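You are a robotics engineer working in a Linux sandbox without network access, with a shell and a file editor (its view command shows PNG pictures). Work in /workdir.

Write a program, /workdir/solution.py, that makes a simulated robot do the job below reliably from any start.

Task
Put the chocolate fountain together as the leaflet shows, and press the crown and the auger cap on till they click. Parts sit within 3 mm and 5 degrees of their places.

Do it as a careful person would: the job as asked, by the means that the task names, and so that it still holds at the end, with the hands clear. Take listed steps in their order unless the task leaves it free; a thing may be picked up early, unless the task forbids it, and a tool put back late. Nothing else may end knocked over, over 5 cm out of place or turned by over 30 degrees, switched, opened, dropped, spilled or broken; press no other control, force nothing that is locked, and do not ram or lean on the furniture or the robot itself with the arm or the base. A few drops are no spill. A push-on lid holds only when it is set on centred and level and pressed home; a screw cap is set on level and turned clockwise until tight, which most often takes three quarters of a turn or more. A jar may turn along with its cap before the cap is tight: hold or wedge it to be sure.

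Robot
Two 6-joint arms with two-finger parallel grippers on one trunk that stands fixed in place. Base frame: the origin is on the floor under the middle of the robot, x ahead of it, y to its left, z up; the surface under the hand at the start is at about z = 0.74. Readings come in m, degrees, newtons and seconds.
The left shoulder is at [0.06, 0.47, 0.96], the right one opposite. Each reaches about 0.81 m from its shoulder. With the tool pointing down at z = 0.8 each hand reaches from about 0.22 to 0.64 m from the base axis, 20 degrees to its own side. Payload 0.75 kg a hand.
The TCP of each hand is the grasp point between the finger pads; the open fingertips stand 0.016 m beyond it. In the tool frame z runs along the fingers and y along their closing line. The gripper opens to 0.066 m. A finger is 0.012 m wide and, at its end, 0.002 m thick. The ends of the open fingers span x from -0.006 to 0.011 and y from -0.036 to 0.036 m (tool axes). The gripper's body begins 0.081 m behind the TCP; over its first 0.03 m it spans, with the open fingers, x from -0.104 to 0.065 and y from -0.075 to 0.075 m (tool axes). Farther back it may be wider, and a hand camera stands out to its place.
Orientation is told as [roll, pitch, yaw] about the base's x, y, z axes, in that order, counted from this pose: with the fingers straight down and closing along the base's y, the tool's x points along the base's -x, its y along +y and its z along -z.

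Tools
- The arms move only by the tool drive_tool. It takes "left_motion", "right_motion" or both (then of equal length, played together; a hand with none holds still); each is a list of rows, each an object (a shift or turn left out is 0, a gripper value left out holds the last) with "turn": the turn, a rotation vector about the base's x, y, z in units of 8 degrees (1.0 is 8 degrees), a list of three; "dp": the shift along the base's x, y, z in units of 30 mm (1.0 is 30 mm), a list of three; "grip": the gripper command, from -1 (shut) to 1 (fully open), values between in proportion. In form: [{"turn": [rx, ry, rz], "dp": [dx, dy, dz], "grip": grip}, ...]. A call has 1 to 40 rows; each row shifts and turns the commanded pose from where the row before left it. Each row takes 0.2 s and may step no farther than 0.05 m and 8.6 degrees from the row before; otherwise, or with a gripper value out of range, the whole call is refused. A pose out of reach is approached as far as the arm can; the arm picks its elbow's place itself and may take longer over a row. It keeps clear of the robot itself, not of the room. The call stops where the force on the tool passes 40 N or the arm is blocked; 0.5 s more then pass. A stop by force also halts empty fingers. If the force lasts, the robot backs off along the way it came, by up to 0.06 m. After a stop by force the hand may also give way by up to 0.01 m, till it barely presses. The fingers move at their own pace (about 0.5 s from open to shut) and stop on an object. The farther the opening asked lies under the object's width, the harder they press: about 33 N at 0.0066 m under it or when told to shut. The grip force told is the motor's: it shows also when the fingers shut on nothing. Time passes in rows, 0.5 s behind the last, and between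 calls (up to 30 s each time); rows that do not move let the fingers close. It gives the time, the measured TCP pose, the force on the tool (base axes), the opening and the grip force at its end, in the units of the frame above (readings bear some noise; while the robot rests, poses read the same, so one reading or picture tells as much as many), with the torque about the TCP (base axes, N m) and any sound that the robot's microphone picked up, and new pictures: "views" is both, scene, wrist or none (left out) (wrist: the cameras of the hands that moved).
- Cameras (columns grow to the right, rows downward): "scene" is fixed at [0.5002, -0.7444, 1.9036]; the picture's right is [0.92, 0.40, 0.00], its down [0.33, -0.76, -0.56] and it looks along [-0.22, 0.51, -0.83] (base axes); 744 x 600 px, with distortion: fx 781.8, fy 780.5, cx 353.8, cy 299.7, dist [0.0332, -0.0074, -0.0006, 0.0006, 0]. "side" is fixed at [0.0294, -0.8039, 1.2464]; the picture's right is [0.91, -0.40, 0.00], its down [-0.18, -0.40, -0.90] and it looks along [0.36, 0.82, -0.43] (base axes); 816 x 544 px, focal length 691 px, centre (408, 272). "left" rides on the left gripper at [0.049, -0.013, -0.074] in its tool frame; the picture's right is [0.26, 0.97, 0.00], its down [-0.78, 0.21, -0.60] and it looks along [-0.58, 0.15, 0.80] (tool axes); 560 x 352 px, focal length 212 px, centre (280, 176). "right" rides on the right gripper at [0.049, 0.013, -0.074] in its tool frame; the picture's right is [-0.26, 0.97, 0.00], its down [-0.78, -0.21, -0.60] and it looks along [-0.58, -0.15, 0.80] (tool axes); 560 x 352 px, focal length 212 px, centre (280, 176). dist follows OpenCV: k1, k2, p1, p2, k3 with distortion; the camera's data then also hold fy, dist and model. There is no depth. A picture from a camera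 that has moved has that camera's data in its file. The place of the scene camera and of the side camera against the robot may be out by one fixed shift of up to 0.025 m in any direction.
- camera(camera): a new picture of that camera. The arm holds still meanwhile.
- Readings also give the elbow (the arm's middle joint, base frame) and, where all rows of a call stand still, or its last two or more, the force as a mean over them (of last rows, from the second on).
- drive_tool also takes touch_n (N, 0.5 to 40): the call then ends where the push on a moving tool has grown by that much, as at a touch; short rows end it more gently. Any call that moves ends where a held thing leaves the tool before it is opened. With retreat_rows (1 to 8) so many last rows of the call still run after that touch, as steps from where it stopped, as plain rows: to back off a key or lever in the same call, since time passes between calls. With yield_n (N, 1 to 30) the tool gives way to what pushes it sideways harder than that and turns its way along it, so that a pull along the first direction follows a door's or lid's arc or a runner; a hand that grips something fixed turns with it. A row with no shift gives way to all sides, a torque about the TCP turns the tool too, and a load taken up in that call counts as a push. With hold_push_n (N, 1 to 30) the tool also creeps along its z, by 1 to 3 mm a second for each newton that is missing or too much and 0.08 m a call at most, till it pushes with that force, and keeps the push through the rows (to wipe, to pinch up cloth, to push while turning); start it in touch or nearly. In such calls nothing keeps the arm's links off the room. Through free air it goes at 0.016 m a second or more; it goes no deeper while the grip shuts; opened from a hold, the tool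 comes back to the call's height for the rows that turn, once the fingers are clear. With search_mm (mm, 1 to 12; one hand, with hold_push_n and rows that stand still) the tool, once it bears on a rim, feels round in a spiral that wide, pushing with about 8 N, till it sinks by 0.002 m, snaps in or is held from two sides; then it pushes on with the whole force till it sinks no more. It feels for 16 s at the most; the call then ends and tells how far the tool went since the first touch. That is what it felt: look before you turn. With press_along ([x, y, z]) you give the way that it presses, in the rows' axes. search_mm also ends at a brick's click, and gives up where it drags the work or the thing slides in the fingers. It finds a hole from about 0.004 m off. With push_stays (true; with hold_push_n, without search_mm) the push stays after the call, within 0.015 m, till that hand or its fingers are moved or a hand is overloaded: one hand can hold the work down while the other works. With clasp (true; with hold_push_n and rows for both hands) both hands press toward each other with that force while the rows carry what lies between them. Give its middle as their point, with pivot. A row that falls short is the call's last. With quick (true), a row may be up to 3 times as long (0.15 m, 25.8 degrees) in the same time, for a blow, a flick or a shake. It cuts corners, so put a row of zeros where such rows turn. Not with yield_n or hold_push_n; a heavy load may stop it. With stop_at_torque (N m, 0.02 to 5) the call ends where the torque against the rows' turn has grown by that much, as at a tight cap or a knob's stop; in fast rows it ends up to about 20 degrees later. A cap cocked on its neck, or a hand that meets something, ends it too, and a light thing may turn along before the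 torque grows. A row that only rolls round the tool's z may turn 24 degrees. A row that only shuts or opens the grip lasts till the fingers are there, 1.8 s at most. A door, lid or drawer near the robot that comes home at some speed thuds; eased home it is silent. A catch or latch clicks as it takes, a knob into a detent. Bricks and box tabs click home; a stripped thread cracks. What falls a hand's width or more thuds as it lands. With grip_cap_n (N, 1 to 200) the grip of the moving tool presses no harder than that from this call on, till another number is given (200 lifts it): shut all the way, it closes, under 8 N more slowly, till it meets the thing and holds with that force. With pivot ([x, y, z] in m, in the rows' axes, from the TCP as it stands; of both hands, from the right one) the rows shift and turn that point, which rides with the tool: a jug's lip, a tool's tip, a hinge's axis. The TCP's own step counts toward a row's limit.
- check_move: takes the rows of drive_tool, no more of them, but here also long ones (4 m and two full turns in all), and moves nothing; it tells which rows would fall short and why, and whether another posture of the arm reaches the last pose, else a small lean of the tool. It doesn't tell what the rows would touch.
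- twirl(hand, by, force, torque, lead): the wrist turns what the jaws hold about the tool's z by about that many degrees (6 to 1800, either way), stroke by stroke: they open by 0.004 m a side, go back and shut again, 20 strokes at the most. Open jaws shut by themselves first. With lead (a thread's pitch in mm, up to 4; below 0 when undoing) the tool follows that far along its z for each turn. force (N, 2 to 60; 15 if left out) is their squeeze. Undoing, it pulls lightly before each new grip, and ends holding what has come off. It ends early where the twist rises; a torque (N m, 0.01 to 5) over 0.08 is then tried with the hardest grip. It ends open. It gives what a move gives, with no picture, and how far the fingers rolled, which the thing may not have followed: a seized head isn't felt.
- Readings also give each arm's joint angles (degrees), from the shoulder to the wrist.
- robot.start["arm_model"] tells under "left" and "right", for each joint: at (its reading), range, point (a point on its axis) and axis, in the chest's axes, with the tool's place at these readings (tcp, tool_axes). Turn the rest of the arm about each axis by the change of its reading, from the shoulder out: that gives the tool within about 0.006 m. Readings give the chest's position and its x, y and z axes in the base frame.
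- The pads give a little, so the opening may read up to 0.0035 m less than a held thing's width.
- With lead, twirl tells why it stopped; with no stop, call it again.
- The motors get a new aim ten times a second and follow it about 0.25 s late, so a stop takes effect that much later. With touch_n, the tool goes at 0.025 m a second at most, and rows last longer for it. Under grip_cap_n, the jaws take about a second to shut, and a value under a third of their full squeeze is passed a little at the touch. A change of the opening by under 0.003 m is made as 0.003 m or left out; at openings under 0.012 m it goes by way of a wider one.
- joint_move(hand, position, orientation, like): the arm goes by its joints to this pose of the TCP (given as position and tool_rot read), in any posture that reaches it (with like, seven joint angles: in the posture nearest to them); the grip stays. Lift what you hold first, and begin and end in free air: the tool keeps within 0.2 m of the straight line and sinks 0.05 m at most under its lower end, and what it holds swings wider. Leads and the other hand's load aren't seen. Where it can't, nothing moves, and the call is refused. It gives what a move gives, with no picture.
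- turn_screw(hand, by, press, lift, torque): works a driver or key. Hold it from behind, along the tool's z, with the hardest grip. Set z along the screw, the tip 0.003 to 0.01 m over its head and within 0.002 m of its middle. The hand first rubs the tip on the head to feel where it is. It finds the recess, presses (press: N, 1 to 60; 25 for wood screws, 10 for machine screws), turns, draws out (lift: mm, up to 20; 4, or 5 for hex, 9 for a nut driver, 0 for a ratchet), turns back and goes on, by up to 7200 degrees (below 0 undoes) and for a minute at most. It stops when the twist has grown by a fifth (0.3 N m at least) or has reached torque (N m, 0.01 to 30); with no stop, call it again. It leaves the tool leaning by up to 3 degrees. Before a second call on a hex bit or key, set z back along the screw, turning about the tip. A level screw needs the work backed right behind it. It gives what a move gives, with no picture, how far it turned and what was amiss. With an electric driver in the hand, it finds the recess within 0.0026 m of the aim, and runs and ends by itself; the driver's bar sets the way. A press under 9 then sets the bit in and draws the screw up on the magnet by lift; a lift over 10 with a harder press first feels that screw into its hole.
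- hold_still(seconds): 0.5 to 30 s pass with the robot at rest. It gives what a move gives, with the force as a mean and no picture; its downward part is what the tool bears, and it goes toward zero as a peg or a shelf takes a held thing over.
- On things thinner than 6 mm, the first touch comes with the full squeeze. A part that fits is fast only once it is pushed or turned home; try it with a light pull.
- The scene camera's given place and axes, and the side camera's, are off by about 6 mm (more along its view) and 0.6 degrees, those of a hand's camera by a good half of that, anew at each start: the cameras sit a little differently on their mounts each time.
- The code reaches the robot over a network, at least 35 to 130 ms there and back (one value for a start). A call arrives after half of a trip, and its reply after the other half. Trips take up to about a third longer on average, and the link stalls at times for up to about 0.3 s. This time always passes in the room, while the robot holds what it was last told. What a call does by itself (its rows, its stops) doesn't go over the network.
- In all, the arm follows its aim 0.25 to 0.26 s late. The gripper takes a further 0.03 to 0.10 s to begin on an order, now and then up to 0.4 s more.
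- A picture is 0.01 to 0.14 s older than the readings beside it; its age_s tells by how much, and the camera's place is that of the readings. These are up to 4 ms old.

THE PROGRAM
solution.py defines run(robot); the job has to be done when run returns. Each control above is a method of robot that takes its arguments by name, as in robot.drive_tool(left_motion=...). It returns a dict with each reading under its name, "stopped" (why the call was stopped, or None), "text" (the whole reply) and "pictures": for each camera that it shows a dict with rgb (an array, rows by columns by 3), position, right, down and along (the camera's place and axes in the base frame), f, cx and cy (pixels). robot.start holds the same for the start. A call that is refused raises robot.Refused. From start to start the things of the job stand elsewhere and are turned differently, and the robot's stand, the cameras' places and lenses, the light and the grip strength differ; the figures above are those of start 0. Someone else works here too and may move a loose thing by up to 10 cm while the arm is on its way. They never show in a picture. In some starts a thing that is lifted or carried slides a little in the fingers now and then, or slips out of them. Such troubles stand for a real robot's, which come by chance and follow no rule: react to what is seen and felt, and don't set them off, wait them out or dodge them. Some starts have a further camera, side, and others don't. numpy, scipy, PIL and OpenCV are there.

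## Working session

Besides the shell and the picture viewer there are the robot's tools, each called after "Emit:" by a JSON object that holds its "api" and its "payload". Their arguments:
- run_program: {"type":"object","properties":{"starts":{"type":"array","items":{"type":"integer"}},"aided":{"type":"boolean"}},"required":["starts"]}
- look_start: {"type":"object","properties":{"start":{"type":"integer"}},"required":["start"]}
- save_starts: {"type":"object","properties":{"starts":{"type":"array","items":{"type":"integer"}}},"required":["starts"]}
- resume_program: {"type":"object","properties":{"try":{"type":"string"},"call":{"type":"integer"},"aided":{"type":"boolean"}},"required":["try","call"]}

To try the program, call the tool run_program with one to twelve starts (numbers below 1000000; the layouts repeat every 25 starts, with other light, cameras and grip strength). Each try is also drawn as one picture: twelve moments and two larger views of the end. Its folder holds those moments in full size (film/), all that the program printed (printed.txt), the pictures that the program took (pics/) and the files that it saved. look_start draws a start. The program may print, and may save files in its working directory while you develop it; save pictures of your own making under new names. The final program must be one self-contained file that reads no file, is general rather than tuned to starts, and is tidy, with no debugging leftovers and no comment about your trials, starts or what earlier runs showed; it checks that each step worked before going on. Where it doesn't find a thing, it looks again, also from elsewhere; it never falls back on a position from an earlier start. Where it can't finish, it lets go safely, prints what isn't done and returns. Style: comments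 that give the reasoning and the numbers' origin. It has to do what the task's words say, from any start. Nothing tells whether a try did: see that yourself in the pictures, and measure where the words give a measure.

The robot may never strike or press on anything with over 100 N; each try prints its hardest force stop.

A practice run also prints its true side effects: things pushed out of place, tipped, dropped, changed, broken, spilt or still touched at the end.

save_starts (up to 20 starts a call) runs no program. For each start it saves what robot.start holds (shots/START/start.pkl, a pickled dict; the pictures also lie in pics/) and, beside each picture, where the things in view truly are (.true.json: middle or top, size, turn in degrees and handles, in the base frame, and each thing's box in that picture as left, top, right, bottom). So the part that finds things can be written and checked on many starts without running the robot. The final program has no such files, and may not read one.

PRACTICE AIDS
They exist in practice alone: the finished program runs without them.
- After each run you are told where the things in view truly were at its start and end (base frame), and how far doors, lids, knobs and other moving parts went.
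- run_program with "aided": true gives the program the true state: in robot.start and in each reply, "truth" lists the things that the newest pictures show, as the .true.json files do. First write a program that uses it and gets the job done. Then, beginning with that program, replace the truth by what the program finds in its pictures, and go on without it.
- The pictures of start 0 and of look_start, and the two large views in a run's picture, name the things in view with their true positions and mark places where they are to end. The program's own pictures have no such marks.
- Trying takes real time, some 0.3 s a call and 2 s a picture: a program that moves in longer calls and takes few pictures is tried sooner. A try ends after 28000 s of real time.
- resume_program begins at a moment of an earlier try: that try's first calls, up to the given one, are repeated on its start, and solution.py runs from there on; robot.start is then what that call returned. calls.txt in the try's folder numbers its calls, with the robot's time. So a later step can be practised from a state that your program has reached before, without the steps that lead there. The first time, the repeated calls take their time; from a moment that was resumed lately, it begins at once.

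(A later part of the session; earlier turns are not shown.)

```bash
cd /workdir && ls -la . src dev && cat dev/build.sh && wc -l src/*.py && cat src/a_head.py src/b_fit.py
```

```text
.:
total 136
drwxr-xr-x  9 agent agent  4096 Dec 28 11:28 .
drwxr-xr-x 22 root  root   4096 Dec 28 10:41 ..
drwxr-xr-x  2 agent agent  4096 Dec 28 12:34 __pycache__
drwxr-xr-x  3 agent agent  4096 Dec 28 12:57 dev
drwxr-xr-x  2 agent agent  4096 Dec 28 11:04 pics
drwxr-xr-x 33 agent agent  4096 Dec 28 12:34 runs
drwxr-xr-x 42 agent agent  4096 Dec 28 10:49 shots
-rw-r--r--  1 agent agent 67517 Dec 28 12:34 solution.py
drwxr-xr-x  2 agent agent  4096 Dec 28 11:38 src
drwxr-xr-x  3 agent agent  4096 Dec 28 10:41 start0
-rw-r--r--  1 agent agent 29767 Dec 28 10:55 truth.txt

dev:
total 240
drwxr-xr-x 3 agent agent  4096 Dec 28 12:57 .
drwxr-xr-x 9 agent agent  4096 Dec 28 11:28 ..
-rw-r--r-- 1 agent agent  1578 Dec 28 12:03 aims.py
-rw-r--r-- 1 agent agent  3959 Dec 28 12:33 ba.py
-rwxr-xr-x 1 agent agent   243 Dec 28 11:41 build.sh
-rw-r--r-- 1 agent agent  1162 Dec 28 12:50 det1.py
-rw-r--r-- 1 agent agent  2091 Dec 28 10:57 e1.py
-rw-r--r-- 1 agent agent  2809 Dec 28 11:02 e2.py
-rw-r--r-- 1 agent agent   753 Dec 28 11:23 e3.py
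-rw-r--r-- 1 agent agent   532 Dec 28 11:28 e4.py
-rw-r--r-- 1 agent agent 12402 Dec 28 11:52 e5.py
-rw-r--r-- 1 agent agent 12891 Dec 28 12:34 e6.py
-rw-r--r-- 1 agent agent  1313 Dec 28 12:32 e7.py
-rw-r--r-- 1 agent agent 40775 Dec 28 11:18 err1.pkl
-rw-r--r-- 1 agent agent  1808 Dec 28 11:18 err1.py
-rw-r--r-- 1 agent agent  1682 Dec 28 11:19 err2.py
-rw-r--r-- 1 agent agent  5294 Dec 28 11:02 explib.py
-rw-r--r-- 1 agent agent   946 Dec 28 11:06 fing0.py
-rw-r--r-- 1 agent agent   388 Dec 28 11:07 fing1.py
-rw-r--r-- 1 agent agent  1369 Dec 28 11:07 fing2.py
-rw-r--r-- 1 agent agent  2800 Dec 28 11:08 fing3.py
-rw-r--r-- 1 agent agent   896 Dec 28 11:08 fing4.py
-rw-r--r-- 1 agent agent  1995 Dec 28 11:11 geo.py
-rw-r--r-- 1 agent agent  4070 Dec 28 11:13 geo2.py
-rw-r--r-- 1 agent agent  1346 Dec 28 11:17 geo3.py
-rw-r--r-- 1 agent agent  2824 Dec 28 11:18 geo4.py
-rw-r--r-- 1 agent agent   757 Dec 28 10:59 mont.py
-rw-r--r-- 1 agent agent  2991 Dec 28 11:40 plan1.py
-rw-r--r-- 1 agent agent  3613 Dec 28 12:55 plan2.py
-rw-r--r-- 1 agent agent  3082 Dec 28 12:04 play.py
-rw-r--r-- 1 agent agent  2264 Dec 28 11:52 rec.py
drwxr-xr-x 2 agent agent  4096 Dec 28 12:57 src_old
-rw-r--r-- 1 agent agent   523 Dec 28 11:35 t1.py
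-rw-r--r-- 1 agent agent   497 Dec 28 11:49 t2.py
-rw-r--r-- 1 agent agent   416 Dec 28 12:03 t3.py
-rw-r--r-- 1 agent agent   835 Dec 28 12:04 t4.py
-rw-r--r-- 1 agent agent   452 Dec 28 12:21 t5.py
-rw-r--r-- 1 agent agent   207 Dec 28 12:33 t6.py
-rw-r--r-- 1 agent agent   739 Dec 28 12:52 t7.py
-rw-r--r-- 1 agent agent   399 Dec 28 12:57 t8.py
-rw-r--r-- 1 agent agent  4548 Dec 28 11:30 vis.py
-rw-r--r-- 1 agent agent   627 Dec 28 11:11 z1.py
-rw-r--r-- 1 agent agent   815 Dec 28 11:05 zoom.py

src:
total 72
drwxr-xr-x 2 agent agent  4096 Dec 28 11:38 .
drwxr-xr-x 9 agent agent  4096 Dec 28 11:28 ..
-rw-r--r-- 1 agent agent   604 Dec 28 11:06 a_head.py
-rw-r--r-- 1 agent agent 20190 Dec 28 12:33 b_fit.py
-rw-r--r-- 1 agent agent  2892 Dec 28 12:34 c_model.py
-rw-r--r-- 1 agent agent 14101 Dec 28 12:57 d_arm.py
-rw-r--r-- 1 agent agent 10180 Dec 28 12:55 e_see.py
-rw-r--r-- 1 agent agent  6345 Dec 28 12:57 f_room.py
#!/bin/sh
# build.sh [experiment [run call]]: development build with a recorder
cd /workdir; cat src/[a-y]_*.py ${1:+dev/$1.py} dev/rec.py > solution.py
[ -n "$2" ] && echo "RESUME = ('$2', $3)" >> solution.py
python -m py_compile solution.py
   36 src/a_head.py
  377 src/b_fit.py
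   49 src/c_model.py
  275 src/d_arm.py
  202 src/e_see.py
  131 src/f_room.py
 1070 total
import cv2
import numpy as np
from scipy.linalg import block_diag
from scipy.spatial import ConvexHull
from scipy.spatial.transform import Rotation

MM = 1e-3
DEG = np.pi / 180
UP = np.array([0.0, 0.0, 1.0])


def unit(v):
    return v / np.linalg.norm(v, axis=-1, keepdims=True)


def rot(vector):
    """Rotation matrix of a rotation vector."""
    return cv2.Rodrigues(np.asarray(vector, float))[0]


def rotvec(matrix):
    return Rotation.from_matrix(matrix).as_rotvec()


def rot_x(a):
    return rot([a, 0, 0])


def rot_y(a):
    return rot([0, a, 0])


def rot_z(a):
    return rot([0, 0, a])


# ---------------------------------------------------------------------------
# Fitting shapes to pictures
# ---------------------------------------------------------------------------

class Frame:
    """A pose relative to a parent frame (or the world) that a fit may move.

    `spread` says how far: six standard deviations (shift, then turn, in the
    parent's axes) or their covariance.  Without it the frame stays as it is.
    """

    def __init__(self, R=None, t=(0, 0, 0), parent=None, spread=None, shape=None):
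        self.R = np.eye(3) if R is None else np.array(R, float)
        self.t = np.array(t, float)
        self.parent, self.shape = parent, shape
        self.expect(spread)

    def expect(self, spread):
        """Take the present pose as the expected one."""
        self.R0, self.t0, self.cov = self.R.copy(), self.t.copy(), None
        if spread is not None:
            spread = np.asarray(spread, float)
            self.cov = np.diag(spread ** 2) if spread.ndim == 1 else spread

    def offset(self):
        return np.r_[self.t - self.t0, rotvec(self.R @ self.R0.T)]

    def world(self):
        if self.parent is None:
            return self.R, self.t
        R, t = self.parent.world()
        return R @ self.R, R @ self.t + t

    def chain(self):
        return [self] + (self.parent.chain() if self.parent else [])


class Turned:
    """A solid of revolution about z.

    The profile lists (radius, height) in mm, up the outside and down the
    inside.  A third entry of 0 marks a corner that shows no line of its own.
    """

    def __init__(self, profile):
        self.rz = np.array([p[:2] for p in profile], float) * MM
        self.sharp = np.array([len(p) < 3 for p in profile])
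        self.side = np.diff(self.rz, axis=0)
        self.normal = unit(np.c_[self.side[:, 1], -self.side[:, 0]])
        self.radius, self.height = self.rz.max(axis=0)
        self.middle, self.bound = self.height / 2 * UP, np.hypot(self.radius, self.height / 2)

    def edges(self, eye, step):
        """Points and tangents of the rims and outlines that face the eye, and their place on the profile."""
        rho, bearing = np.hypot(eye[0], eye[1]), np.arctan2(eye[1], eye[0])
        r, z = self.rz.T
        last = len(self.side) - 1
        count = np.where(r > 0, np.clip(2 * np.pi * r / step, 12, 140), 0).astype(int)
        corner = np.repeat(np.arange(len(r)), count)
        phi = np.concatenate([np.arange(n) * 2 * np.pi / max(n, 1) for n in count])
        to_eye = np.c_[rho * np.cos(phi) - r[corner], eye[2] - z[corner]]
        before = (self.normal[np.clip(corner - 1, 0, last)] * to_eye).sum(1) > 0
        after = (self.normal[np.clip(corner, 0, last)] * to_eye).sum(1) > 0
        keep = (before != after) | (self.sharp[corner] & before)
        rims = keep.sum()
        where, phi = [corner[keep].astype(float)], [phi[keep]]
        for i, (n_r, n_z) in enumerate(self.normal):
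            if n_r > 0.05:
                grazing = (r[i] - n_z / n_r * (eye[2] - z[i])) / max(rho, 1e-6)
                if abs(grazing) < 1:
                    n = int(np.clip(np.linalg.norm(self.side[i]) / step, 1, 40))
                    where.append(np.tile(i + (np.arange(n) + 0.5) / n, 2))
                    phi.append(np.repeat([np.arccos(grazing), -np.arccos(grazing)], n))
        where, phi = np.concatenate(where), np.concatenate(phi) + bearing
        index = np.arange(len(r))
        c, s, radius = np.cos(phi), np.sin(phi), np.interp(where, index, r)
        points = np.c_[radius * c, radius * s, np.interp(where, index, z)]
        side = self.side[np.minimum(where.astype(int), last)]
        tangents = unit(np.c_[side[:, 0] * c, side[:, 0] * s, side[:, 1]])
        tangents[:rims] = np.c_[-s, c, 0 * c][:rims]
        return points, tangents, where

    def hides(self, eye, points, margin=1.5 * MM):
        """Whether the way from the eye to each point meets the surface."""
        ray = points - eye
        end = (1 - margin / np.linalg.norm(ray, axis=1))[:, None]
        n_r, n_z = self.normal.T
        k0 = (self.normal * self.rz[:-1]).sum(1) - n_z * eye[2]
        k1 = -n_z * ray[:, 2:]
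        flat_a, flat_b = (ray[:, :2] ** 2).sum(1)[:, None], (ray[:, :2] @ eye[:2])[:, None]
        flat_c = eye[:2] @ eye[:2]
        a = n_r ** 2 * flat_a - k1 ** 2
        b = n_r ** 2 * flat_b - k0 * k1
        disc = b * b - a * (n_r ** 2 * flat_c - k0 ** 2)
        disc = np.where(abs(n_r) < 1e-9, 0, disc)
        root = np.sqrt(np.maximum(disc, 0))
        a = np.where(abs(a) < 1e-18, 1e-18, a)
        hit = np.zeros(len(points), bool)
        for s in ((-b - root) / a, (-b + root) / a):
            d_r = np.sqrt(np.maximum(flat_c + s * (2 * flat_b + s * flat_a), 0)) - self.rz[:-1, 0]
            d_z = eye[2] + s * ray[:, 2:] - self.rz[:-1, 1]
            along = (d_r * self.side[:, 0] + d_z * self.side[:, 1]) / (self.side ** 2).sum(1)
            on_cone = abs(d_r * n_r + d_z * n_z) < 1e-5
            hit |= ((disc >= 0) & (s > 0) & (s < end) & (along >= 0) & (along <= 1) & on_cone).any(1)
        return hit


class Screw(Turned):
    """A turned core with a thin right-handed flight round it: its radius, first and last height, pitch (mm)."""

    THICKNESS = 1.6 * MM

    def __init__(self, profile, radius, low, high, pitch):
        super().__init__(profile)
        self.radius, self.low, self.high, self.pitch = np.multiply([radius, low, high, pitch], MM)

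    def edges(self, eye, step):
        points, tangents, where = super().edges(eye, step)
        turns = (self.high - self.low) / self.pitch
        share = np.linspace(0, turns, int(turns * np.clip(2 * np.pi * self.radius / step, 10, 40)))
        c, s, z = np.cos(2 * np.pi * share), np.sin(2 * np.pi * share), self.low + self.pitch * share
        # Of the rim's two edges the one that stands out against what lies behind is taken.
        rim = np.c_[self.radius * c, self.radius * s, z]
        outward = np.sign(((eye - rim)[:, :2] * rim[:, :2]).sum(1))
        rim[:, 2] -= outward * np.sign(eye[2] - z) * self.THICKNESS / 2
        along = unit(np.c_[-s, c, 0 * z + self.pitch / (2 * np.pi * self.radius)])
        return np.vstack([points, rim]), np.vstack([tangents, along]), np.r_[where, -1 - share]

    def hides(self, eye, points, margin=1.5 * MM):
        ray = points - eye
        a, b = (ray[:, :2] ** 2).sum(1) + 1e-12, ray[:, :2] @ eye[:2]
        root = np.sqrt(np.maximum(b * b - a * (eye[:2] @ eye[:2] - self.radius ** 2), 0))
        end = 1 - 2 * margin / np.linalg.norm(ray, axis=1)
        enter, leave = np.clip((-b - root) / a, 0, end), np.clip((-b + root) / a, 0, end)
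        way = eye + np.linspace(enter, leave, 5)[..., None] * ray
        turn = np.unwrap(np.arctan2(way[..., 1], way[..., 0]), axis=0) / (2 * np.pi)
        layer = np.floor((way[..., 2] - self.low) / self.pitch - turn)
        within = (way[1:, :, 2] + way[:-1, :, 2] > 2 * self.low) & (way[1:, :, 2] + way[:-1, :, 2] < 2 * self.high)
        return super().hides(eye, points, margin) | ((layer[1:] != layer[:-1]) & within).any(0)


class Block:
    """A convex solid that hides what lies behind it, with some straight edges to fit."""

    def __init__(self, corners, lines=()):
        self.corners = np.array(corners, float) * MM
        self.planes = ConvexHull(self.corners).equations
        self.middle = self.corners.mean(0)
        self.bound = np.linalg.norm(self.corners - self.middle, axis=1).max()
        self.lines = np.array(lines, float).reshape(-1, 2, 3) * MM

    def edges(self, eye, step):
        points, tangents, where = [np.zeros((0, 3))], [np.zeros((0, 3))], [np.zeros(0)]
        for i, (a, b) in enumerate(self.lines):
            share = np.linspace(0.12, 0.88, int(np.clip(np.linalg.norm(b - a) / step, 8, 30)))
            points.append(a + share[:, None] * (b - a))
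            tangents.append(np.tile(unit(b - a), (len(share), 1)))
            where.append(i + share)
        return np.vstack(points), np.vstack(tangents), np.concatenate(where)

    def hides(self, eye, points, margin=0.5 * MM):
        """Whether the way from the eye to each point passes within the margin of the solid."""
        outside = self.planes[:, :3] @ eye + self.planes[:, 3] - margin
        rate = (points - eye) @ self.planes[:, :3].T
        cross = -outside / np.where(abs(rate) < 1e-12, 1e-12, rate)
        enter = np.where(rate < 0, cross, 0).max(1)
        leave = np.where(rate >= 0, cross, 1).min(1)
        return np.maximum(enter, 0) < np.minimum(leave, 1)


class View:
    """A picture and the frame of its camera (x right, y down, z along the view)."""

    def __init__(self, picture, frame=None):
        self.rgb = np.asarray(picture["rgb"], np.float32) / 255
        self.focal = np.array([picture["f"], picture.get("fy", picture["f"])], float)
        self.centre = np.array([picture["cx"], picture["cy"]], float) - 0.5   # pixel centres are whole numbers
        self.dist = picture.get("dist")
        axes = np.array([picture[k] for k in ("right", "down", "along")], float).T
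        self.frame = frame or Frame(Rotation.from_matrix(axes).as_matrix(), picture["position"])
        self.size = np.array(self.rgb.shape[1::-1])
        self.fingers, self.cache = [], {}

    def project(self, points):
        """Pixels of world points; what is behind the camera lands far outside."""
        R, t = self.frame.world()
        local = (points - t) @ R
        xy = local[..., :2] / np.maximum(local[..., 2:], 1e-3)
        if self.dist is not None:
            square = np.minimum((xy ** 2).sum(-1, keepdims=True), 1)
            xy = xy * (1 + square * (self.dist[0] + square * self.dist[1]))
        return np.where(local[..., 2:] > 0.01, xy * self.focal + self.centre, -1e4)

    def inside(self, pixels, border=2):
        return ((pixels >= border) & (pixels <= self.size - 1 - border)).all(-1)

    def sample(self, pixels, image=None):
        """Colours (or the values of another image of this size) at an array of pixels."""
        image = self.rgb if image is None else image
        flat = np.asarray(pixels, np.float32).reshape(-1, 2)
        grid = np.resize(flat, (len(flat) // 1024 + 1, 1024, 2))
        values = cv2.remap(image, grid, None, cv2.INTER_LINEAR, borderMode=cv2.BORDER_REPLICATE)
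        return values.reshape((-1,) + image.shape[2:])[:len(flat)].reshape(pixels.shape[:-1] + image.shape[2:])

    def gradients(self, blur):
        """Products of the colour gradients (xx, xy, yy), relative to the brightness."""
        if blur not in self.cache:
            smooth = cv2.GaussianBlur(self.rgb, (0, 0), blur)
            level = 0.25 + smooth.mean(2, keepdims=True)
            x, y = (cv2.Sobel(smooth, -1, i, 1 - i, scale=1 / 8) / level for i in (1, 0))
            self.cache[blur] = np.dstack([(x * x).mean(2), (x * y).mean(2), (y * y).mean(2)])
        return self.cache[blur]

    def clear(self, points, bodies=()):
        """Which of these points neither the bodies nor the camera's own fingers hide."""
        eye = self.frame.world()[1]
        rays, seen = unit(points - eye), np.ones(len(points), bool)
        for body in self.fingers + list(bodies):
            R, t = body.world()
            middle = t + R @ body.shape.middle - eye
            near = seen & (middle @ middle - (rays @ middle) ** 2 < (body.shape.bound + MM) ** 2)
            if near.any():
                seen[near] = ~body.shape.hides(R.T @ (eye - t), (points[near] - t) @ R)
        return seen

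    def outline(self, body, others, spacing=3.0):
        """The edge points of a body that this view shows: world points, pixels, pixel normals, places."""
        R, t = body.world()
        eye = self.frame.world()[1]
        step = spacing * np.linalg.norm(eye - t) / self.focal[0]
        points, tangents, where = body.shape.edges(R.T @ (eye - t), step)
        points, tangents = points @ R.T + t, tangents @ R.T
        keep = self.inside(self.project(points), 3)
        others = [other for other in others if other is not body or isinstance(body.shape, Turned)]
        keep[keep] = self.clear(points[keep], others)
        points, pixels = points[keep], self.project(points[keep])
        along = unit(self.project(points + 1e-5 * tangents[keep]) - pixels + 1e-12)
        return points, pixels, np.c_[along[:, 1], -along[:, 0]], where[keep]

    def contrast(self, pixels, normals, reach):
        """How fast the colour changes across each edge, every half pixel from -reach to reach."""
        offsets = np.arange(-2 * reach - 5, 2 * reach + 6) / 2
        lines = pixels[:, None] + offsets[:, None] * normals[:, None]
        sideways = 1.2 * np.c_[-normals[:, 1], normals[:, 0]][:, None]
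        colour = sum(self.sample(lines + k * sideways) for k in (-1, 0, 1)) / 3
        slope = (3 * (colour[:, 4:-2] - colour[:, 2:-4]) + 2.5 * (colour[:, 5:-1] - colour[:, 1:-5])
                 + (colour[:, 6:] - colour[:, :-6])) / 11
        # Relative to the brightness, so that edges in the shade count as much as those in the light.
        level = 0.25 + colour.mean(axis=(1, 2))[:, None]
        return offsets[3:-3], np.sqrt((slope ** 2).mean(2)) / level

    def nearest_edges(self, pixels, normals, reach):
        """For each point the offset of the likeliest picture edge, and how clear it is (0 to 1)."""
        offsets, contrast = self.contrast(pixels, normals, int(np.ceil(reach)))
        before, middle, after = contrast[:, :-2], contrast[:, 1:-1], contrast[:, 2:]
        peak = (middle >= before) & (middle > after)
        merit = peak * np.sqrt(middle) * np.exp(-(offsets[1:-1] / reach) ** 2)
        best = np.arange(len(pixels)), merit.argmax(1)
        a, b, c = before[best], middle[best], after[best]
        offset = offsets[1:-1][best[1]] + 0.25 * (a - c) / np.minimum(a - 2 * b + c, -1e-9) * peak[best]
        # Grain and wood figure stay under 0.012; from 0.04 on an edge is beyond doubt.
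        return offset, peak[best] * np.clip((b - 0.012) / 0.028, 0, 1)


def best_shift(views, body, others, shifts, blur=1.2):
    """The one of these world shifts that lays the body's edges best on the views' edges, and how well."""
    total, count = np.zeros(len(shifts)), 0
    for view in views:
        points, _, normals, _ = view.outline(body, [body] + list(others), spacing=4.0)
        if len(points):
            pixels = view.project(points + shifts[:, None])
            xx, xy, yy = np.moveaxis(view.sample(pixels, view.gradients(blur)), -1, 0)
            n_x, n_y = normals.T
            across = np.sqrt(np.maximum(xx * n_x ** 2 + 2 * xy * n_x * n_y + yy * n_y ** 2, 0))
            along = np.sqrt(np.maximum(xx + yy - across ** 2, 0))
            clear = np.maximum(across - 1.5 * along, 0)   # an edge that runs another way doesn't count
            total += (view.inside(pixels) * clear / (clear + 0.04 / blur)).sum(1)
            count += len(points)
    best = total.argmax()
    return shifts[best], total[best] / max(count, 1)


def lattice(*axes):
    """All combinations of steps along some axes, each given as (direction, half width, step)."""
    shifts = np.zeros((1, 3))
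    for direction, half, step in axes:
        n = int(round(half / step))
        shifts = (shifts[:, None] + np.outer(np.arange(-n, n + 1) * step, direction)).reshape(-1, 3)
    return shifts


class Fit:
    """Moves the free frames until the bodies' edges lie on the edges in the views.

    `reaches` are the search widths in pixels, from coarse to fine; `blocks`
    are further bodies that only hide things.  `tied` names frames that err
    together, with their joint covariance.
    """

    PIXEL_NOISE = 1.0   # neighbouring points share their errors, so more than one point's own scatter
    DEPTH_DOUBT = 0.03  # a body's size in a picture tells its distance no better than this share

    def __init__(self, views, bodies, blocks=(), reaches=(6, 4, 3, 2, 1.5, 1.5), tied=((), np.eye(0))):
        self.views, self.bodies, self.blocks = views, list(bodies), list(blocks)
        self.free, spreads = list(tied[0]), [tied[1]]
        for frame in [f for end in self.bodies + [v.frame for v in views] for f in end.chain()]:
            if frame.cov is not None and frame not in self.free:
                self.free.append(frame)
                spreads.append(frame.cov)
        self.prior = np.linalg.inv(block_diag(*spreads))
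        self.farther = {}   # by view and body: the share by which the body looks farther off than it is
        for reach in reaches:
            self.match(reach)
            self.solve(reach)

    def match(self, reach):
        self.matches = []
        for view in self.views:
            for body in self.bodies:
                points, pixels, normals, where = view.outline(body, self.bodies + self.blocks)
                if len(points):
                    R, t = body.world()
                    ray = t + R @ body.shape.middle - view.frame.world()[1]
                    pixels = view.project(points + self.farther.setdefault((view, body), 0.0) * ray)
                    offset, clear = view.nearest_edges(pixels, normals, reach)
                    self.matches.append(dict(view=view, body=body, points=points, pixels=pixels, normals=normals,
                                             where=where, ray=ray, offset=offset, clear=clear))

    def jacobian(self, match):
        """Pixels that each edge point moves along its normal per unit of each free pose value, and of depth."""
        view, points = match["view"], match["points"]
        R, t = view.frame.world()
        local, n = (points - t) @ R, match["normals"] * view.focal
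        slope = np.c_[n, -(n * local[:, :2]).sum(1) / local[:, 2]] / local[:, 2:] @ R.T
        match["slope"] = slope
        J = np.zeros((len(points), 6 * len(self.free)))
        for i, frame in enumerate(self.free):
            sign = (frame in match["body"].chain()) - (frame in view.frame.chain())
            if sign:
                axes = frame.parent.world()[0] if frame.parent else np.eye(3)
                J[:, 6 * i:6 * i + 6] = sign * np.c_[slope @ axes, np.cross(points - frame.world()[1], slope) @ axes]
        return J, slope @ match["ray"]

    def solve(self, reach):
        """One Gauss-Newton step in which far-off points count for less and less."""
        n, pairs = 6 * len(self.free), [(m["view"], m["body"]) for m in self.matches]
        prior = block_diag(self.prior, np.eye(len(pairs)) / self.DEPTH_DOUBT ** 2)
        pull = -prior @ np.concatenate([f.offset() for f in self.free] + [[self.farther[p] for p in pairs]])
        offset = np.concatenate([[]] + [m["offset"] for m in self.matches])
        clear = np.concatenate([[]] + [m["clear"] for m in self.matches])
        ends = np.cumsum([0] + [len(m["offset"]) for m in self.matches])
        J, step = np.zeros((len(offset), len(pull))), np.zeros(len(pull))
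        for i, m in enumerate(self.matches):
            J[ends[i]:ends[i + 1], :n], J[ends[i]:ends[i + 1], n + i] = self.jacobian(m)
        for width in (0.7, 0.45, 0.3, 0.3):
            weight = clear / (1 + ((offset - J @ step) / (width * reach)) ** 2) ** 2 / self.PIXEL_NOISE ** 2
            normal = prior + J.T @ (weight[:, None] * J)
            step = np.linalg.solve(normal, pull + J.T @ (weight * offset))
        self.cov, rest = np.linalg.inv(normal)[:n, :n], offset - J @ step
        for i, m in enumerate(self.matches):
            m["rest"] = rest[ends[i]:ends[i + 1]]
            self.farther[pairs[i]] += step[n + i]
        for i, frame in enumerate(self.free):
            frame.t = frame.t + step[6 * i:6 * i + 3]
            frame.R = rot(step[6 * i + 3:6 * i + 6]) @ frame.R

    def spread(self, frame):
        i = 6 * self.free.index(frame)
        return self.cov[i:i + 6, i:i + 6]

    def support(self, body=None, view=None):
        """How many edge points found their edge, and their share of those in view."""
        chosen = [m for m in self.matches if body in (None, m["body"]) and view in (None, m["view"])]
        found = sum((m["clear"] * np.exp(-(m["rest"] / 0.8) ** 2)).sum() for m in chosen)
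        return found, found / max(1, sum(len(m["rest"]) for m in chosen))
```

```bash
cd /workdir && cat src/c_model.py src/d_arm.py
```

```text
# ---------------------------------------------------------------------------
# The hands and the parts (mm, measured from close pictures)
# ---------------------------------------------------------------------------

SIDE = {"left": -1, "right": 1}

# The finger on the tool's +y side, shut.  Its three straight outlines (the tip
# and the two flanks) tell where the hand's camera sits against the fingers.
FINGER_LINES = np.array([[[9.58, 0, 15.66], [0.54, -0.16, 15.41]],
                         [[-1.1, -0.1, 15.64], [-25.38, 6.61, -51.6]],
                         [[8.15, 2.18, 16.69], [17.81, 22.43, -30.63]]])
FINGER_BLADE = [[9.6, 0, 15.7], [-1.1, 0, 15.7], [8.6, 2.3, 16.3], [-1, 2.3, 16], [-28, 7.4, -59],
                [17.8, 22.5, -30.6], [18, 4.6, -30.6], [-21, 30, -55], [20, 7.4, -59], [20, 35, -59]]
FINGER_KNUCKLE = [[x, y, z] for y in (6, 36)
                  for x, z in ((18, -35), (27, -45), (28, -54), (21, -60), (21, -85), (-20, -85), (-20, -58))]
FINGER_BLOCKS = {s: (Block(np.multiply(FINGER_BLADE, [1, s, 1]), FINGER_LINES * [1, s, 1]),
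                     Block(np.multiply(FINGER_KNUCKLE, [1, s, 1]))) for s in (-1, 1)}


def fingers(tool, opening):
    """The two blades and the two knuckles of a hand at this opening."""
    return [Frame(t=[0, s * opening / 2, 0], parent=tool, shape=FINGER_BLOCKS[s][i]) for i in (0, 1) for s in (-1, 1)]


def tier(bore, *dome):
    """A steel dome with a collar, from its bore and the dome's outline from the rim up."""
    return Turned([(bore, 0, 0), (dome[0], 0), *[(*corner, 0) for corner in dome[1:]],
                   (22.9, 16.1), (22.9, 30), (bore, 30), (bore, 0, 0)])


SHAPES = {
    "base": Turned([(0, 8), (63.2, 8), (61.5, 58, 0), (57, 69.3, 0), (71.6, 69.3), (77.4, 83.4, 0), (81, 90),
                    (75.9, 90), (70, 72.2), (14.5, 66.1), (14.5, 76), (12.5, 78), (3.9, 78), (3.9, 101, 0),
                    (2.9, 102, 0), (0, 102)]),
    "bearing": Turned([(4.6, 0), (13.45, 0), (13.45, 8), (4.6, 8), (4.6, 0)]),
    "auger": Screw([(0, 0), (13.5, 0), (13.5, 18.5), (6.35, 18.5, 0), (6.35, 142.5), (2.9, 142.5, 0), (2.9, 178, 0),
                    (0, 178)], radius=13.25, low=18.15, high=134, pitch=16.94),
    "tower": Turned([(15, 0, 0), (21.9, 0), (21.9, 39.5), (18.1, 39.5), (18.1, 165.5, 0), (15.9, 168, 0), (15, 168),
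                     (15, 0, 0)]),
    "large tier": tier(18.4, 56, (54.4, 5.6), (47.4, 11.3), (35.3, 15.2)),
    "medium tier": tier(18.5, 46, (44.5, 6.4), (39.7, 11.5), (31.7, 15.6)),
    "small tier": tier(18.6, 36, (35.2, 6.2), (32.2, 11.8), (28, 15.6)),
    "spacer": Turned([(18.6, 0.6), (23, 0.6), (23, 12), (18.6, 12), (18.6, 0.6)]),
    "crown": Turned([(0, 0), (22.55, 0), (22.55, 13.2, 0), (26.95, 22), (25.4, 22, 0), (21.15, 14.1), (3.75, 14.1),
                     (3.75, 11, 0)]),
    "cap": Turned([(0, 0), (9, 0), (9, 15.3, 0), (6, 20), (0, 20)]),
}


# ---------------------------------------------------------------------------
# The arms
# ---------------------------------------------------------------------------

# Lengths and joint ranges as in robot.start["arm_model"]; the ranges less a margin.
SHOULDER = np.array([0.06, 0.47, 0.96])
UPPER_ARM, FOREARM, HAND = np.array([0.06, 0.0, 0.30]), 0.30, 0.1998
LOWEST = np.radians([-170, -98, 6, -170, -100, -170])
HIGHEST = np.radians([170, 66, 174, 170, 121, 170])
FINGERS_DOWN = np.diag([-1.0, 1.0, -1.0])
WIDEST = 0.066
TCP = np.zeros(3)


class Trouble(Exception):
    """A step has not worked; the message says what was seen or felt."""


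def forward(shoulder, q):
    """Axes and place of the tool at these joint angles, and its Jacobian."""
    upper = rot_z(q[0]) @ rot_y(q[1])
    fore = upper @ rot_y(q[2] - np.pi / 2)
    wrist_axes = fore @ rot_x(q[3]) @ rot_y(q[4])
    elbow = shoulder + upper @ UPPER_ARM
    wrist = elbow + fore[:, 0] * FOREARM
    tcp = wrist + wrist_axes[:, 0] * HAND
    axes = np.array([UP, upper[:, 1], upper[:, 1], fore[:, 0], wrist_axes[:, 1], wrist_axes[:, 0]])
    levers = tcp - np.array([shoulder, shoulder, elbow, wrist, wrist, wrist])
    return wrist_axes @ rot_x(q[5]) @ rot_y(np.pi / 2), tcp, np.vstack([np.cross(axes, levers).T, axes.T])


def backward(shoulder, target, attitude, point=TCP):
    """Joint angles that bring a point of the tool to the target, and whether they are well within reach.

    The attitude is (tilt, roll, yaw): the fingers point `tilt` above straight
    down and `yaw` to the left of straight away from the shoulder.  Without
    yaw the forearm stays unrolled, so the wrist can straighten without a flip.
    """
    tilt, roll, yaw = attitude
    axes = rot_y(-tilt) @ FINGERS_DOWN @ rot_z(roll)
    x, y, _ = target - shoulder
    aside = (axes @ point)[1] / np.hypot(x, y)
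    axes = rot_z(np.arctan2(y, x) - np.arcsin(np.clip(aside, -1, 1)) + yaw) @ axes
    x, y, up = target - axes @ (point + HAND * UP) - shoulder
    out, a, b = np.hypot(x, y), np.linalg.norm(UPPER_ARM), FOREARM
    span = np.clip(np.hypot(out, up), 0.05, a + b - 2 * MM)
    upper = np.arctan2(up, out) + np.arccos((a * a + span * span - b * b) / (2 * a * span))
    fore = np.arctan2(up, out) - np.arccos((b * b + span * span - a * a) / (2 * b * span))
    lean = np.pi / 2 - upper - np.arctan2(UPPER_ARM[0], UPPER_ARM[2])
    q = np.array([np.arctan2(y, x), lean, np.pi / 2 - fore - lean, 0, np.pi / 2 + fore - tilt, roll])
    if yaw:
        W = rot_y(fore) @ rot_z(-q[0]) @ axes @ rot_y(-np.pi / 2)
        q[3:] = np.arctan2(W[1, 0], -W[2, 0]), np.arccos(W[0, 0]), np.arctan2(W[0, 1], W[0, 2])
    in_front = (target - shoulder)[:2] @ [x, y] > 0 and out > 0.13
    return q, bool(in_front and span < a + b - 12 * MM and (q > LOWEST).all() and (q < HIGHEST).all())


def upright(axis):
    """The attitude at which this direction of the tool points up."""
    # With the fingers nearly straight down, rolling hardly moves the direction.
    roll = np.arctan2(axis[1], -axis[0]) if axis[0] < -0.15 else 0.0
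    turned = rot_z(roll) @ axis
    return np.arctan2(-turned[0], -turned[2]), roll, 0.0


class Lag:
    """How far each joint comes to rest from its aim: it sags, and friction holds it back.

    Both grow with the weight that the joint bears.  The first guess (degrees)
    is a mean of step responses; a Kalman filter follows the arm at hand.
    """

    SCATTER = np.radians([0.06, 0.1, 0.1, 0.2, 0.2, 0.2])   # of where one and the same move ends

    def __init__(self):
        self.terms = np.radians([[0, 0, 0.13, 0], [0.1, 1.22, 0.27, 0.6], [0.03, 0.33, 0.4, 0],
                                 [0, 0, 0.15, 0], [0.12, 0.3, 0.23, 0], [0, 0, 0.1, 0]])
        self.cov = np.tile(np.eye(4) * (0.08 * DEG) ** 2, (6, 1, 1))

    @staticmethod
    def factors(q, way):
        upper, fore, hand = np.sin(q[1] + 0.2), np.sin(q[1] + q[2]), np.sin(q[1] + q[2] + q[4])
        load = np.array([0, 0.8 * upper + 0.45 * fore + 0.1 * hand, fore + 0.25 * hand, 0, hand, 0])
        return np.c_[np.ones(6), load, -way, -way * abs(load)]

    def expected(self, q, way):
        return (self.factors(q, way) * self.terms).sum(1)

    def learn(self, q, way, lag, joints, travel):
        """Take in the lag of some joints; the farther the arm has come, the less its past counts."""
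        factors, miss = self.factors(q, way), np.clip(lag - self.expected(q, way), -0.8 * DEG, 0.8 * DEG)
        wander = self.SCATTER * (0.45 + min(1, travel / (20 * DEG)))
        for j in range(6):
            self.cov[j] += np.diag(np.r_[wander[j], [0.01 * DEG] * 3] ** 2)
            if joints[j]:
                gain = self.cov[j] @ factors[j] / (factors[j] @ self.cov[j] @ factors[j] + self.SCATTER[j] ** 2)
                self.terms[j] += gain * miss[j]
                self.cov[j] -= np.outer(gain, factors[j] @ self.cov[j])


class Rig:
    """The robot, its newest readings, and how many clicks it has heard."""

    def __init__(self, robot):
        self.robot, self.reading, self.clicks = robot, dict(robot.start), 0
        self.arms = [Arm(self, name) for name in SIDE]
        self.doubt = None   # the covariance of both arms' joint offsets and of the base's place

    def call(self, tool, **arguments):
        try:
            reply = getattr(self.robot, tool)(**arguments)
        except self.robot.Refused as refusal:
            raise Trouble(f"the robot refused a call: {refusal}") from None
        self.reading.update(reply)
        self.clicks += any(word in str(reply.get("heard")) for word in ("snap", "click"))
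        return reply


class Arm:
    """One arm.  All its poses and joint angles are true ones: the readings plus the calibrated offsets."""

    # A fine move begins this far from its end, 12 mm above it, so that friction holds
    # every joint back from the same side each time.
    RUN_UP = np.radians([0.4, -0.8, -0.6, -0.8, 0.7, 0])
    # Turning back by less than a third of a joint's friction isn't worth the jolt.
    LEAST_REVERSAL = np.radians([0.05, 0.28, 0.13, 0.05, 0.08, 0.05])

    def __init__(self, rig, name):
        self.rig, self.name, side = rig, name, SIDE[name]
        self.shoulder = SHOULDER * [1, -side, 1]
        self.mirror = np.array([side, 1, 1, side, 1, side])
        self.offset = np.zeros(6)
        self.lag, self.way = Lag(), np.zeros(6)   # way: the sense in which each joint last turned
        self.run = np.zeros(6)                    # and how far it has turned in that sense
        self.goal = self.joints()                 # where the last move was meant to end
        self.aim = self.joints()                  # the commanded joint angles, as the robot counts them
        self.attitude, self.seen_at = np.zeros(3), None
        self.mount = self.find_mount()

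    def find_mount(self):
        """Where the camera sits on the hand: the fingers' outlines in the first picture tell."""
        side = SIDE[self.name]
        along, right = unit(np.array([-0.577, -side * 0.153, 0.802])), np.array([-side * 0.256, 0.967, 0])
        right = unit(right - along * (right @ along))
        mount = Frame(np.c_[right, np.cross(along, right), along], [0.0485, side * 0.013, -0.0743],
                      spread=[3.5 * MM] * 3 + [0.25 * DEG] * 3)
        view = View(self.rig.reading["pictures"][self.name], mount)
        lines = FINGER_LINES + [0, self.opening() / 2 / MM, 0]
        tips = Frame(shape=Block(FINGER_BLADE, np.vstack([lines, lines * [1, -1, 1]])))
        shifts = lattice(([1, 0, 0], 11 * MM, MM), ([0, 1, 0], 11 * MM, MM), (UP, 9 * MM, 3 * MM))
        mount.t = mount.t - best_shift([view], tips, [], shifts, blur=2.0)[0]
        Fit([view], [tips])
        return mount.R, mount.t

    def opening(self):
        return self.rig.reading[self.name + "_grip_width"]

    def joints(self):
        """The joint angles; the position reading is finer than theirs and sharpens them."""
        q = np.radians(np.delete(self.rig.reading[self.name + "_joint angles"], 2)) * self.mirror
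        _, tcp, J = forward(self.shoulder, q)
        return q + np.linalg.pinv(J[:3]) @ (self.rig.reading[self.name + "_position"] - tcp) + self.offset

    def pose(self):
        return forward(self.shoulder, self.joints())[:2]

    def where(self, point=TCP):
        R, t = self.pose()
        return t + R @ point

    def meant(self, point=TCP):
        """Where the last move was meant to leave a point of the tool, and in what attitude."""
        R, t, _ = forward(self.shoulder, self.goal)
        return t + R @ point, self.attitude

    def swing(self, place, attitude):
        """Go by the joints through free air; after this the robot's aim is known exactly."""
        q = backward(self.shoulder, place, attitude)[0]
        aim = q - self.offset
        R, t, _ = forward(self.shoulder, aim)
        self.rig.call("joint_move", hand=self.name, position=t.tolist(),
                      orientation=Rotation.from_matrix(R @ FINGERS_DOWN).as_euler("xyz", degrees=True).tolist(),
                      like=np.insert(np.degrees(aim * self.mirror), 2, 0).tolist())
        self.aim, self.goal, self.attitude, self.way = aim, q, attitude, np.zeros(6)

    def drive(self, aims, opening=None, rest=0):
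        """Send rows that take the aim through these joint angles."""
        R, t, _ = forward(self.shoulder, self.aim)
        rows = []
        for aim in aims:
            next_R, next_t, _ = forward(self.shoulder, aim)
            shift, turn = (next_t - t) / 0.03, rotvec(next_R @ R.T) / (8 * DEG)
            parts = 1 + int(max(np.linalg.norm(shift) / 1.4, np.linalg.norm(turn)))   # within a row's limits
            rows += [{"dp": (shift / parts).tolist(), "turn": (turn / parts).tolist()} for _ in range(parts)]
            R, t, self.aim = next_R, next_t, aim
        rows += [{"dp": [0.0, 0.0, 0.0]} for _ in range(rest)]
        if opening is not None:
            rows[0]["grip"] = float(np.clip(2 * opening / WIDEST - 1, -1, 1))
        for first in range(0, len(rows), 40):
            reply = self.rig.call("drive_tool", **{self.name + "_motion": rows[first:first + 40]})
            if reply["stopped"]:
                self.goal, self.way = self.joints(), np.zeros(6)
                self.aim = self.goal - self.offset - self.lag.expected(self.goal, self.way)
                raise Trouble(f"the {self.name} arm was stopped: {reply['stopped']}")

    def follow(self, path, opening=None, free=True):
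        """Take the joints along a path, aiming ahead of it by what they are going to lag.

        `free` says that the path ends in free air, so that its end shows the lag.
        """
        start, aim, aims = self.goal, self.aim, []
        for q in path:
            change, way = abs(q - self.goal), np.sign(q - self.goal)
            moves = change > np.where(way == self.way, 0.02 * DEG, self.LEAST_REVERSAL)
            self.run = np.where(moves, np.where(way == self.way, self.run, 0) + change, self.run)
            self.way, self.goal = np.where(moves, way, self.way), np.where(moves, q, self.goal)
            aim = np.where(moves, q - self.offset - self.lag.expected(q, self.way), aim)
            aims.append(aim)
        self.drive(aims, opening)
        if free:
            self.learn(abs(self.goal - start).max())

    def learn(self, travel=0.0):
        """Note how far those joints lag that have just made a steady move."""
        self.lag.learn(self.goal, self.way, self.joints() - self.offset - self.aim, self.run > 0.35 * DEG, travel)
        self.run = np.zeros(6)

    def line(self, start, end, point=TCP, step=0.025):
        """Joint angles from one (place, attitude) round the shoulder to another, and whether the arm can follow."""
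        ends = []
        for place, attitude in (start, end):
            x, y, _ = place - self.shoulder
            ends.append(np.r_[np.arctan2(y, x), np.hypot(x, y), place[2], attitude])
        change = ends[1] - ends[0]
        length = np.linalg.norm(change[:3] * [max(ends[0][1], ends[1][1]), 1, 1])
        turn = np.hypot(change[3], abs(change[[0, 4, 5]]).sum())
        path, good = [], True
        for share in np.linspace(0, 1, 2 + int(max(length / step, turn / (4.5 * DEG)))):
            bearing, away, z, *attitude = ends[0] + share * change
            place = np.r_[self.shoulder[:2] + away * np.array([np.cos(bearing), np.sin(bearing)]), z]
            q, within = backward(self.shoulder, place, attitude, point)
            good = good and within and (not path or abs(q - path[-1]).max() < 14 * DEG)
            path.append(q)
        return path[1:], good

    def move(self, target, attitude=None, point=TCP, step=0.025, **options):
        """Take a point of the tool to the target, by `step` in each fifth of a second."""
        start = self.meant(point)
        self.attitude = self.attitude if attitude is None else attitude
        self.follow(self.line(start, (target, self.attitude), point, step)[0], **options)

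    def settle(self, target, attitude, point, within, opening=None):
        """Come down onto the target, again and again till the readings put the point there."""
        path = self.line(self.meant(point), (target, attitude), point, 0.012)[0]
        self.attitude, end = attitude, path[-1]
        for _ in range(5):
            landing = [end + share * self.RUN_UP for share in (1, 0.7, 0.45, 0.2, 0)]
            self.follow([q + self.RUN_UP for q in path] + landing, opening)
            path, miss = [end], target - self.where(point)
            if np.hypot(miss[0], miss[1]) < within and abs(miss[2]) < within + MM:
                break

    def grip(self, opening):
        self.drive([], opening, rest=4)

    def look(self):
        """A picture from the hand."""
        picture = self.rig.call("camera", camera=self.name)["pictures"][self.name]
        tool = Frame(*self.pose())
        view = View(picture, Frame(*self.mount, parent=tool))
        view.arm, view.tool, view.fingers = self, tool, fingers(tool, self.opening())
        view.read = self.joints() - self.offset
        return view
```

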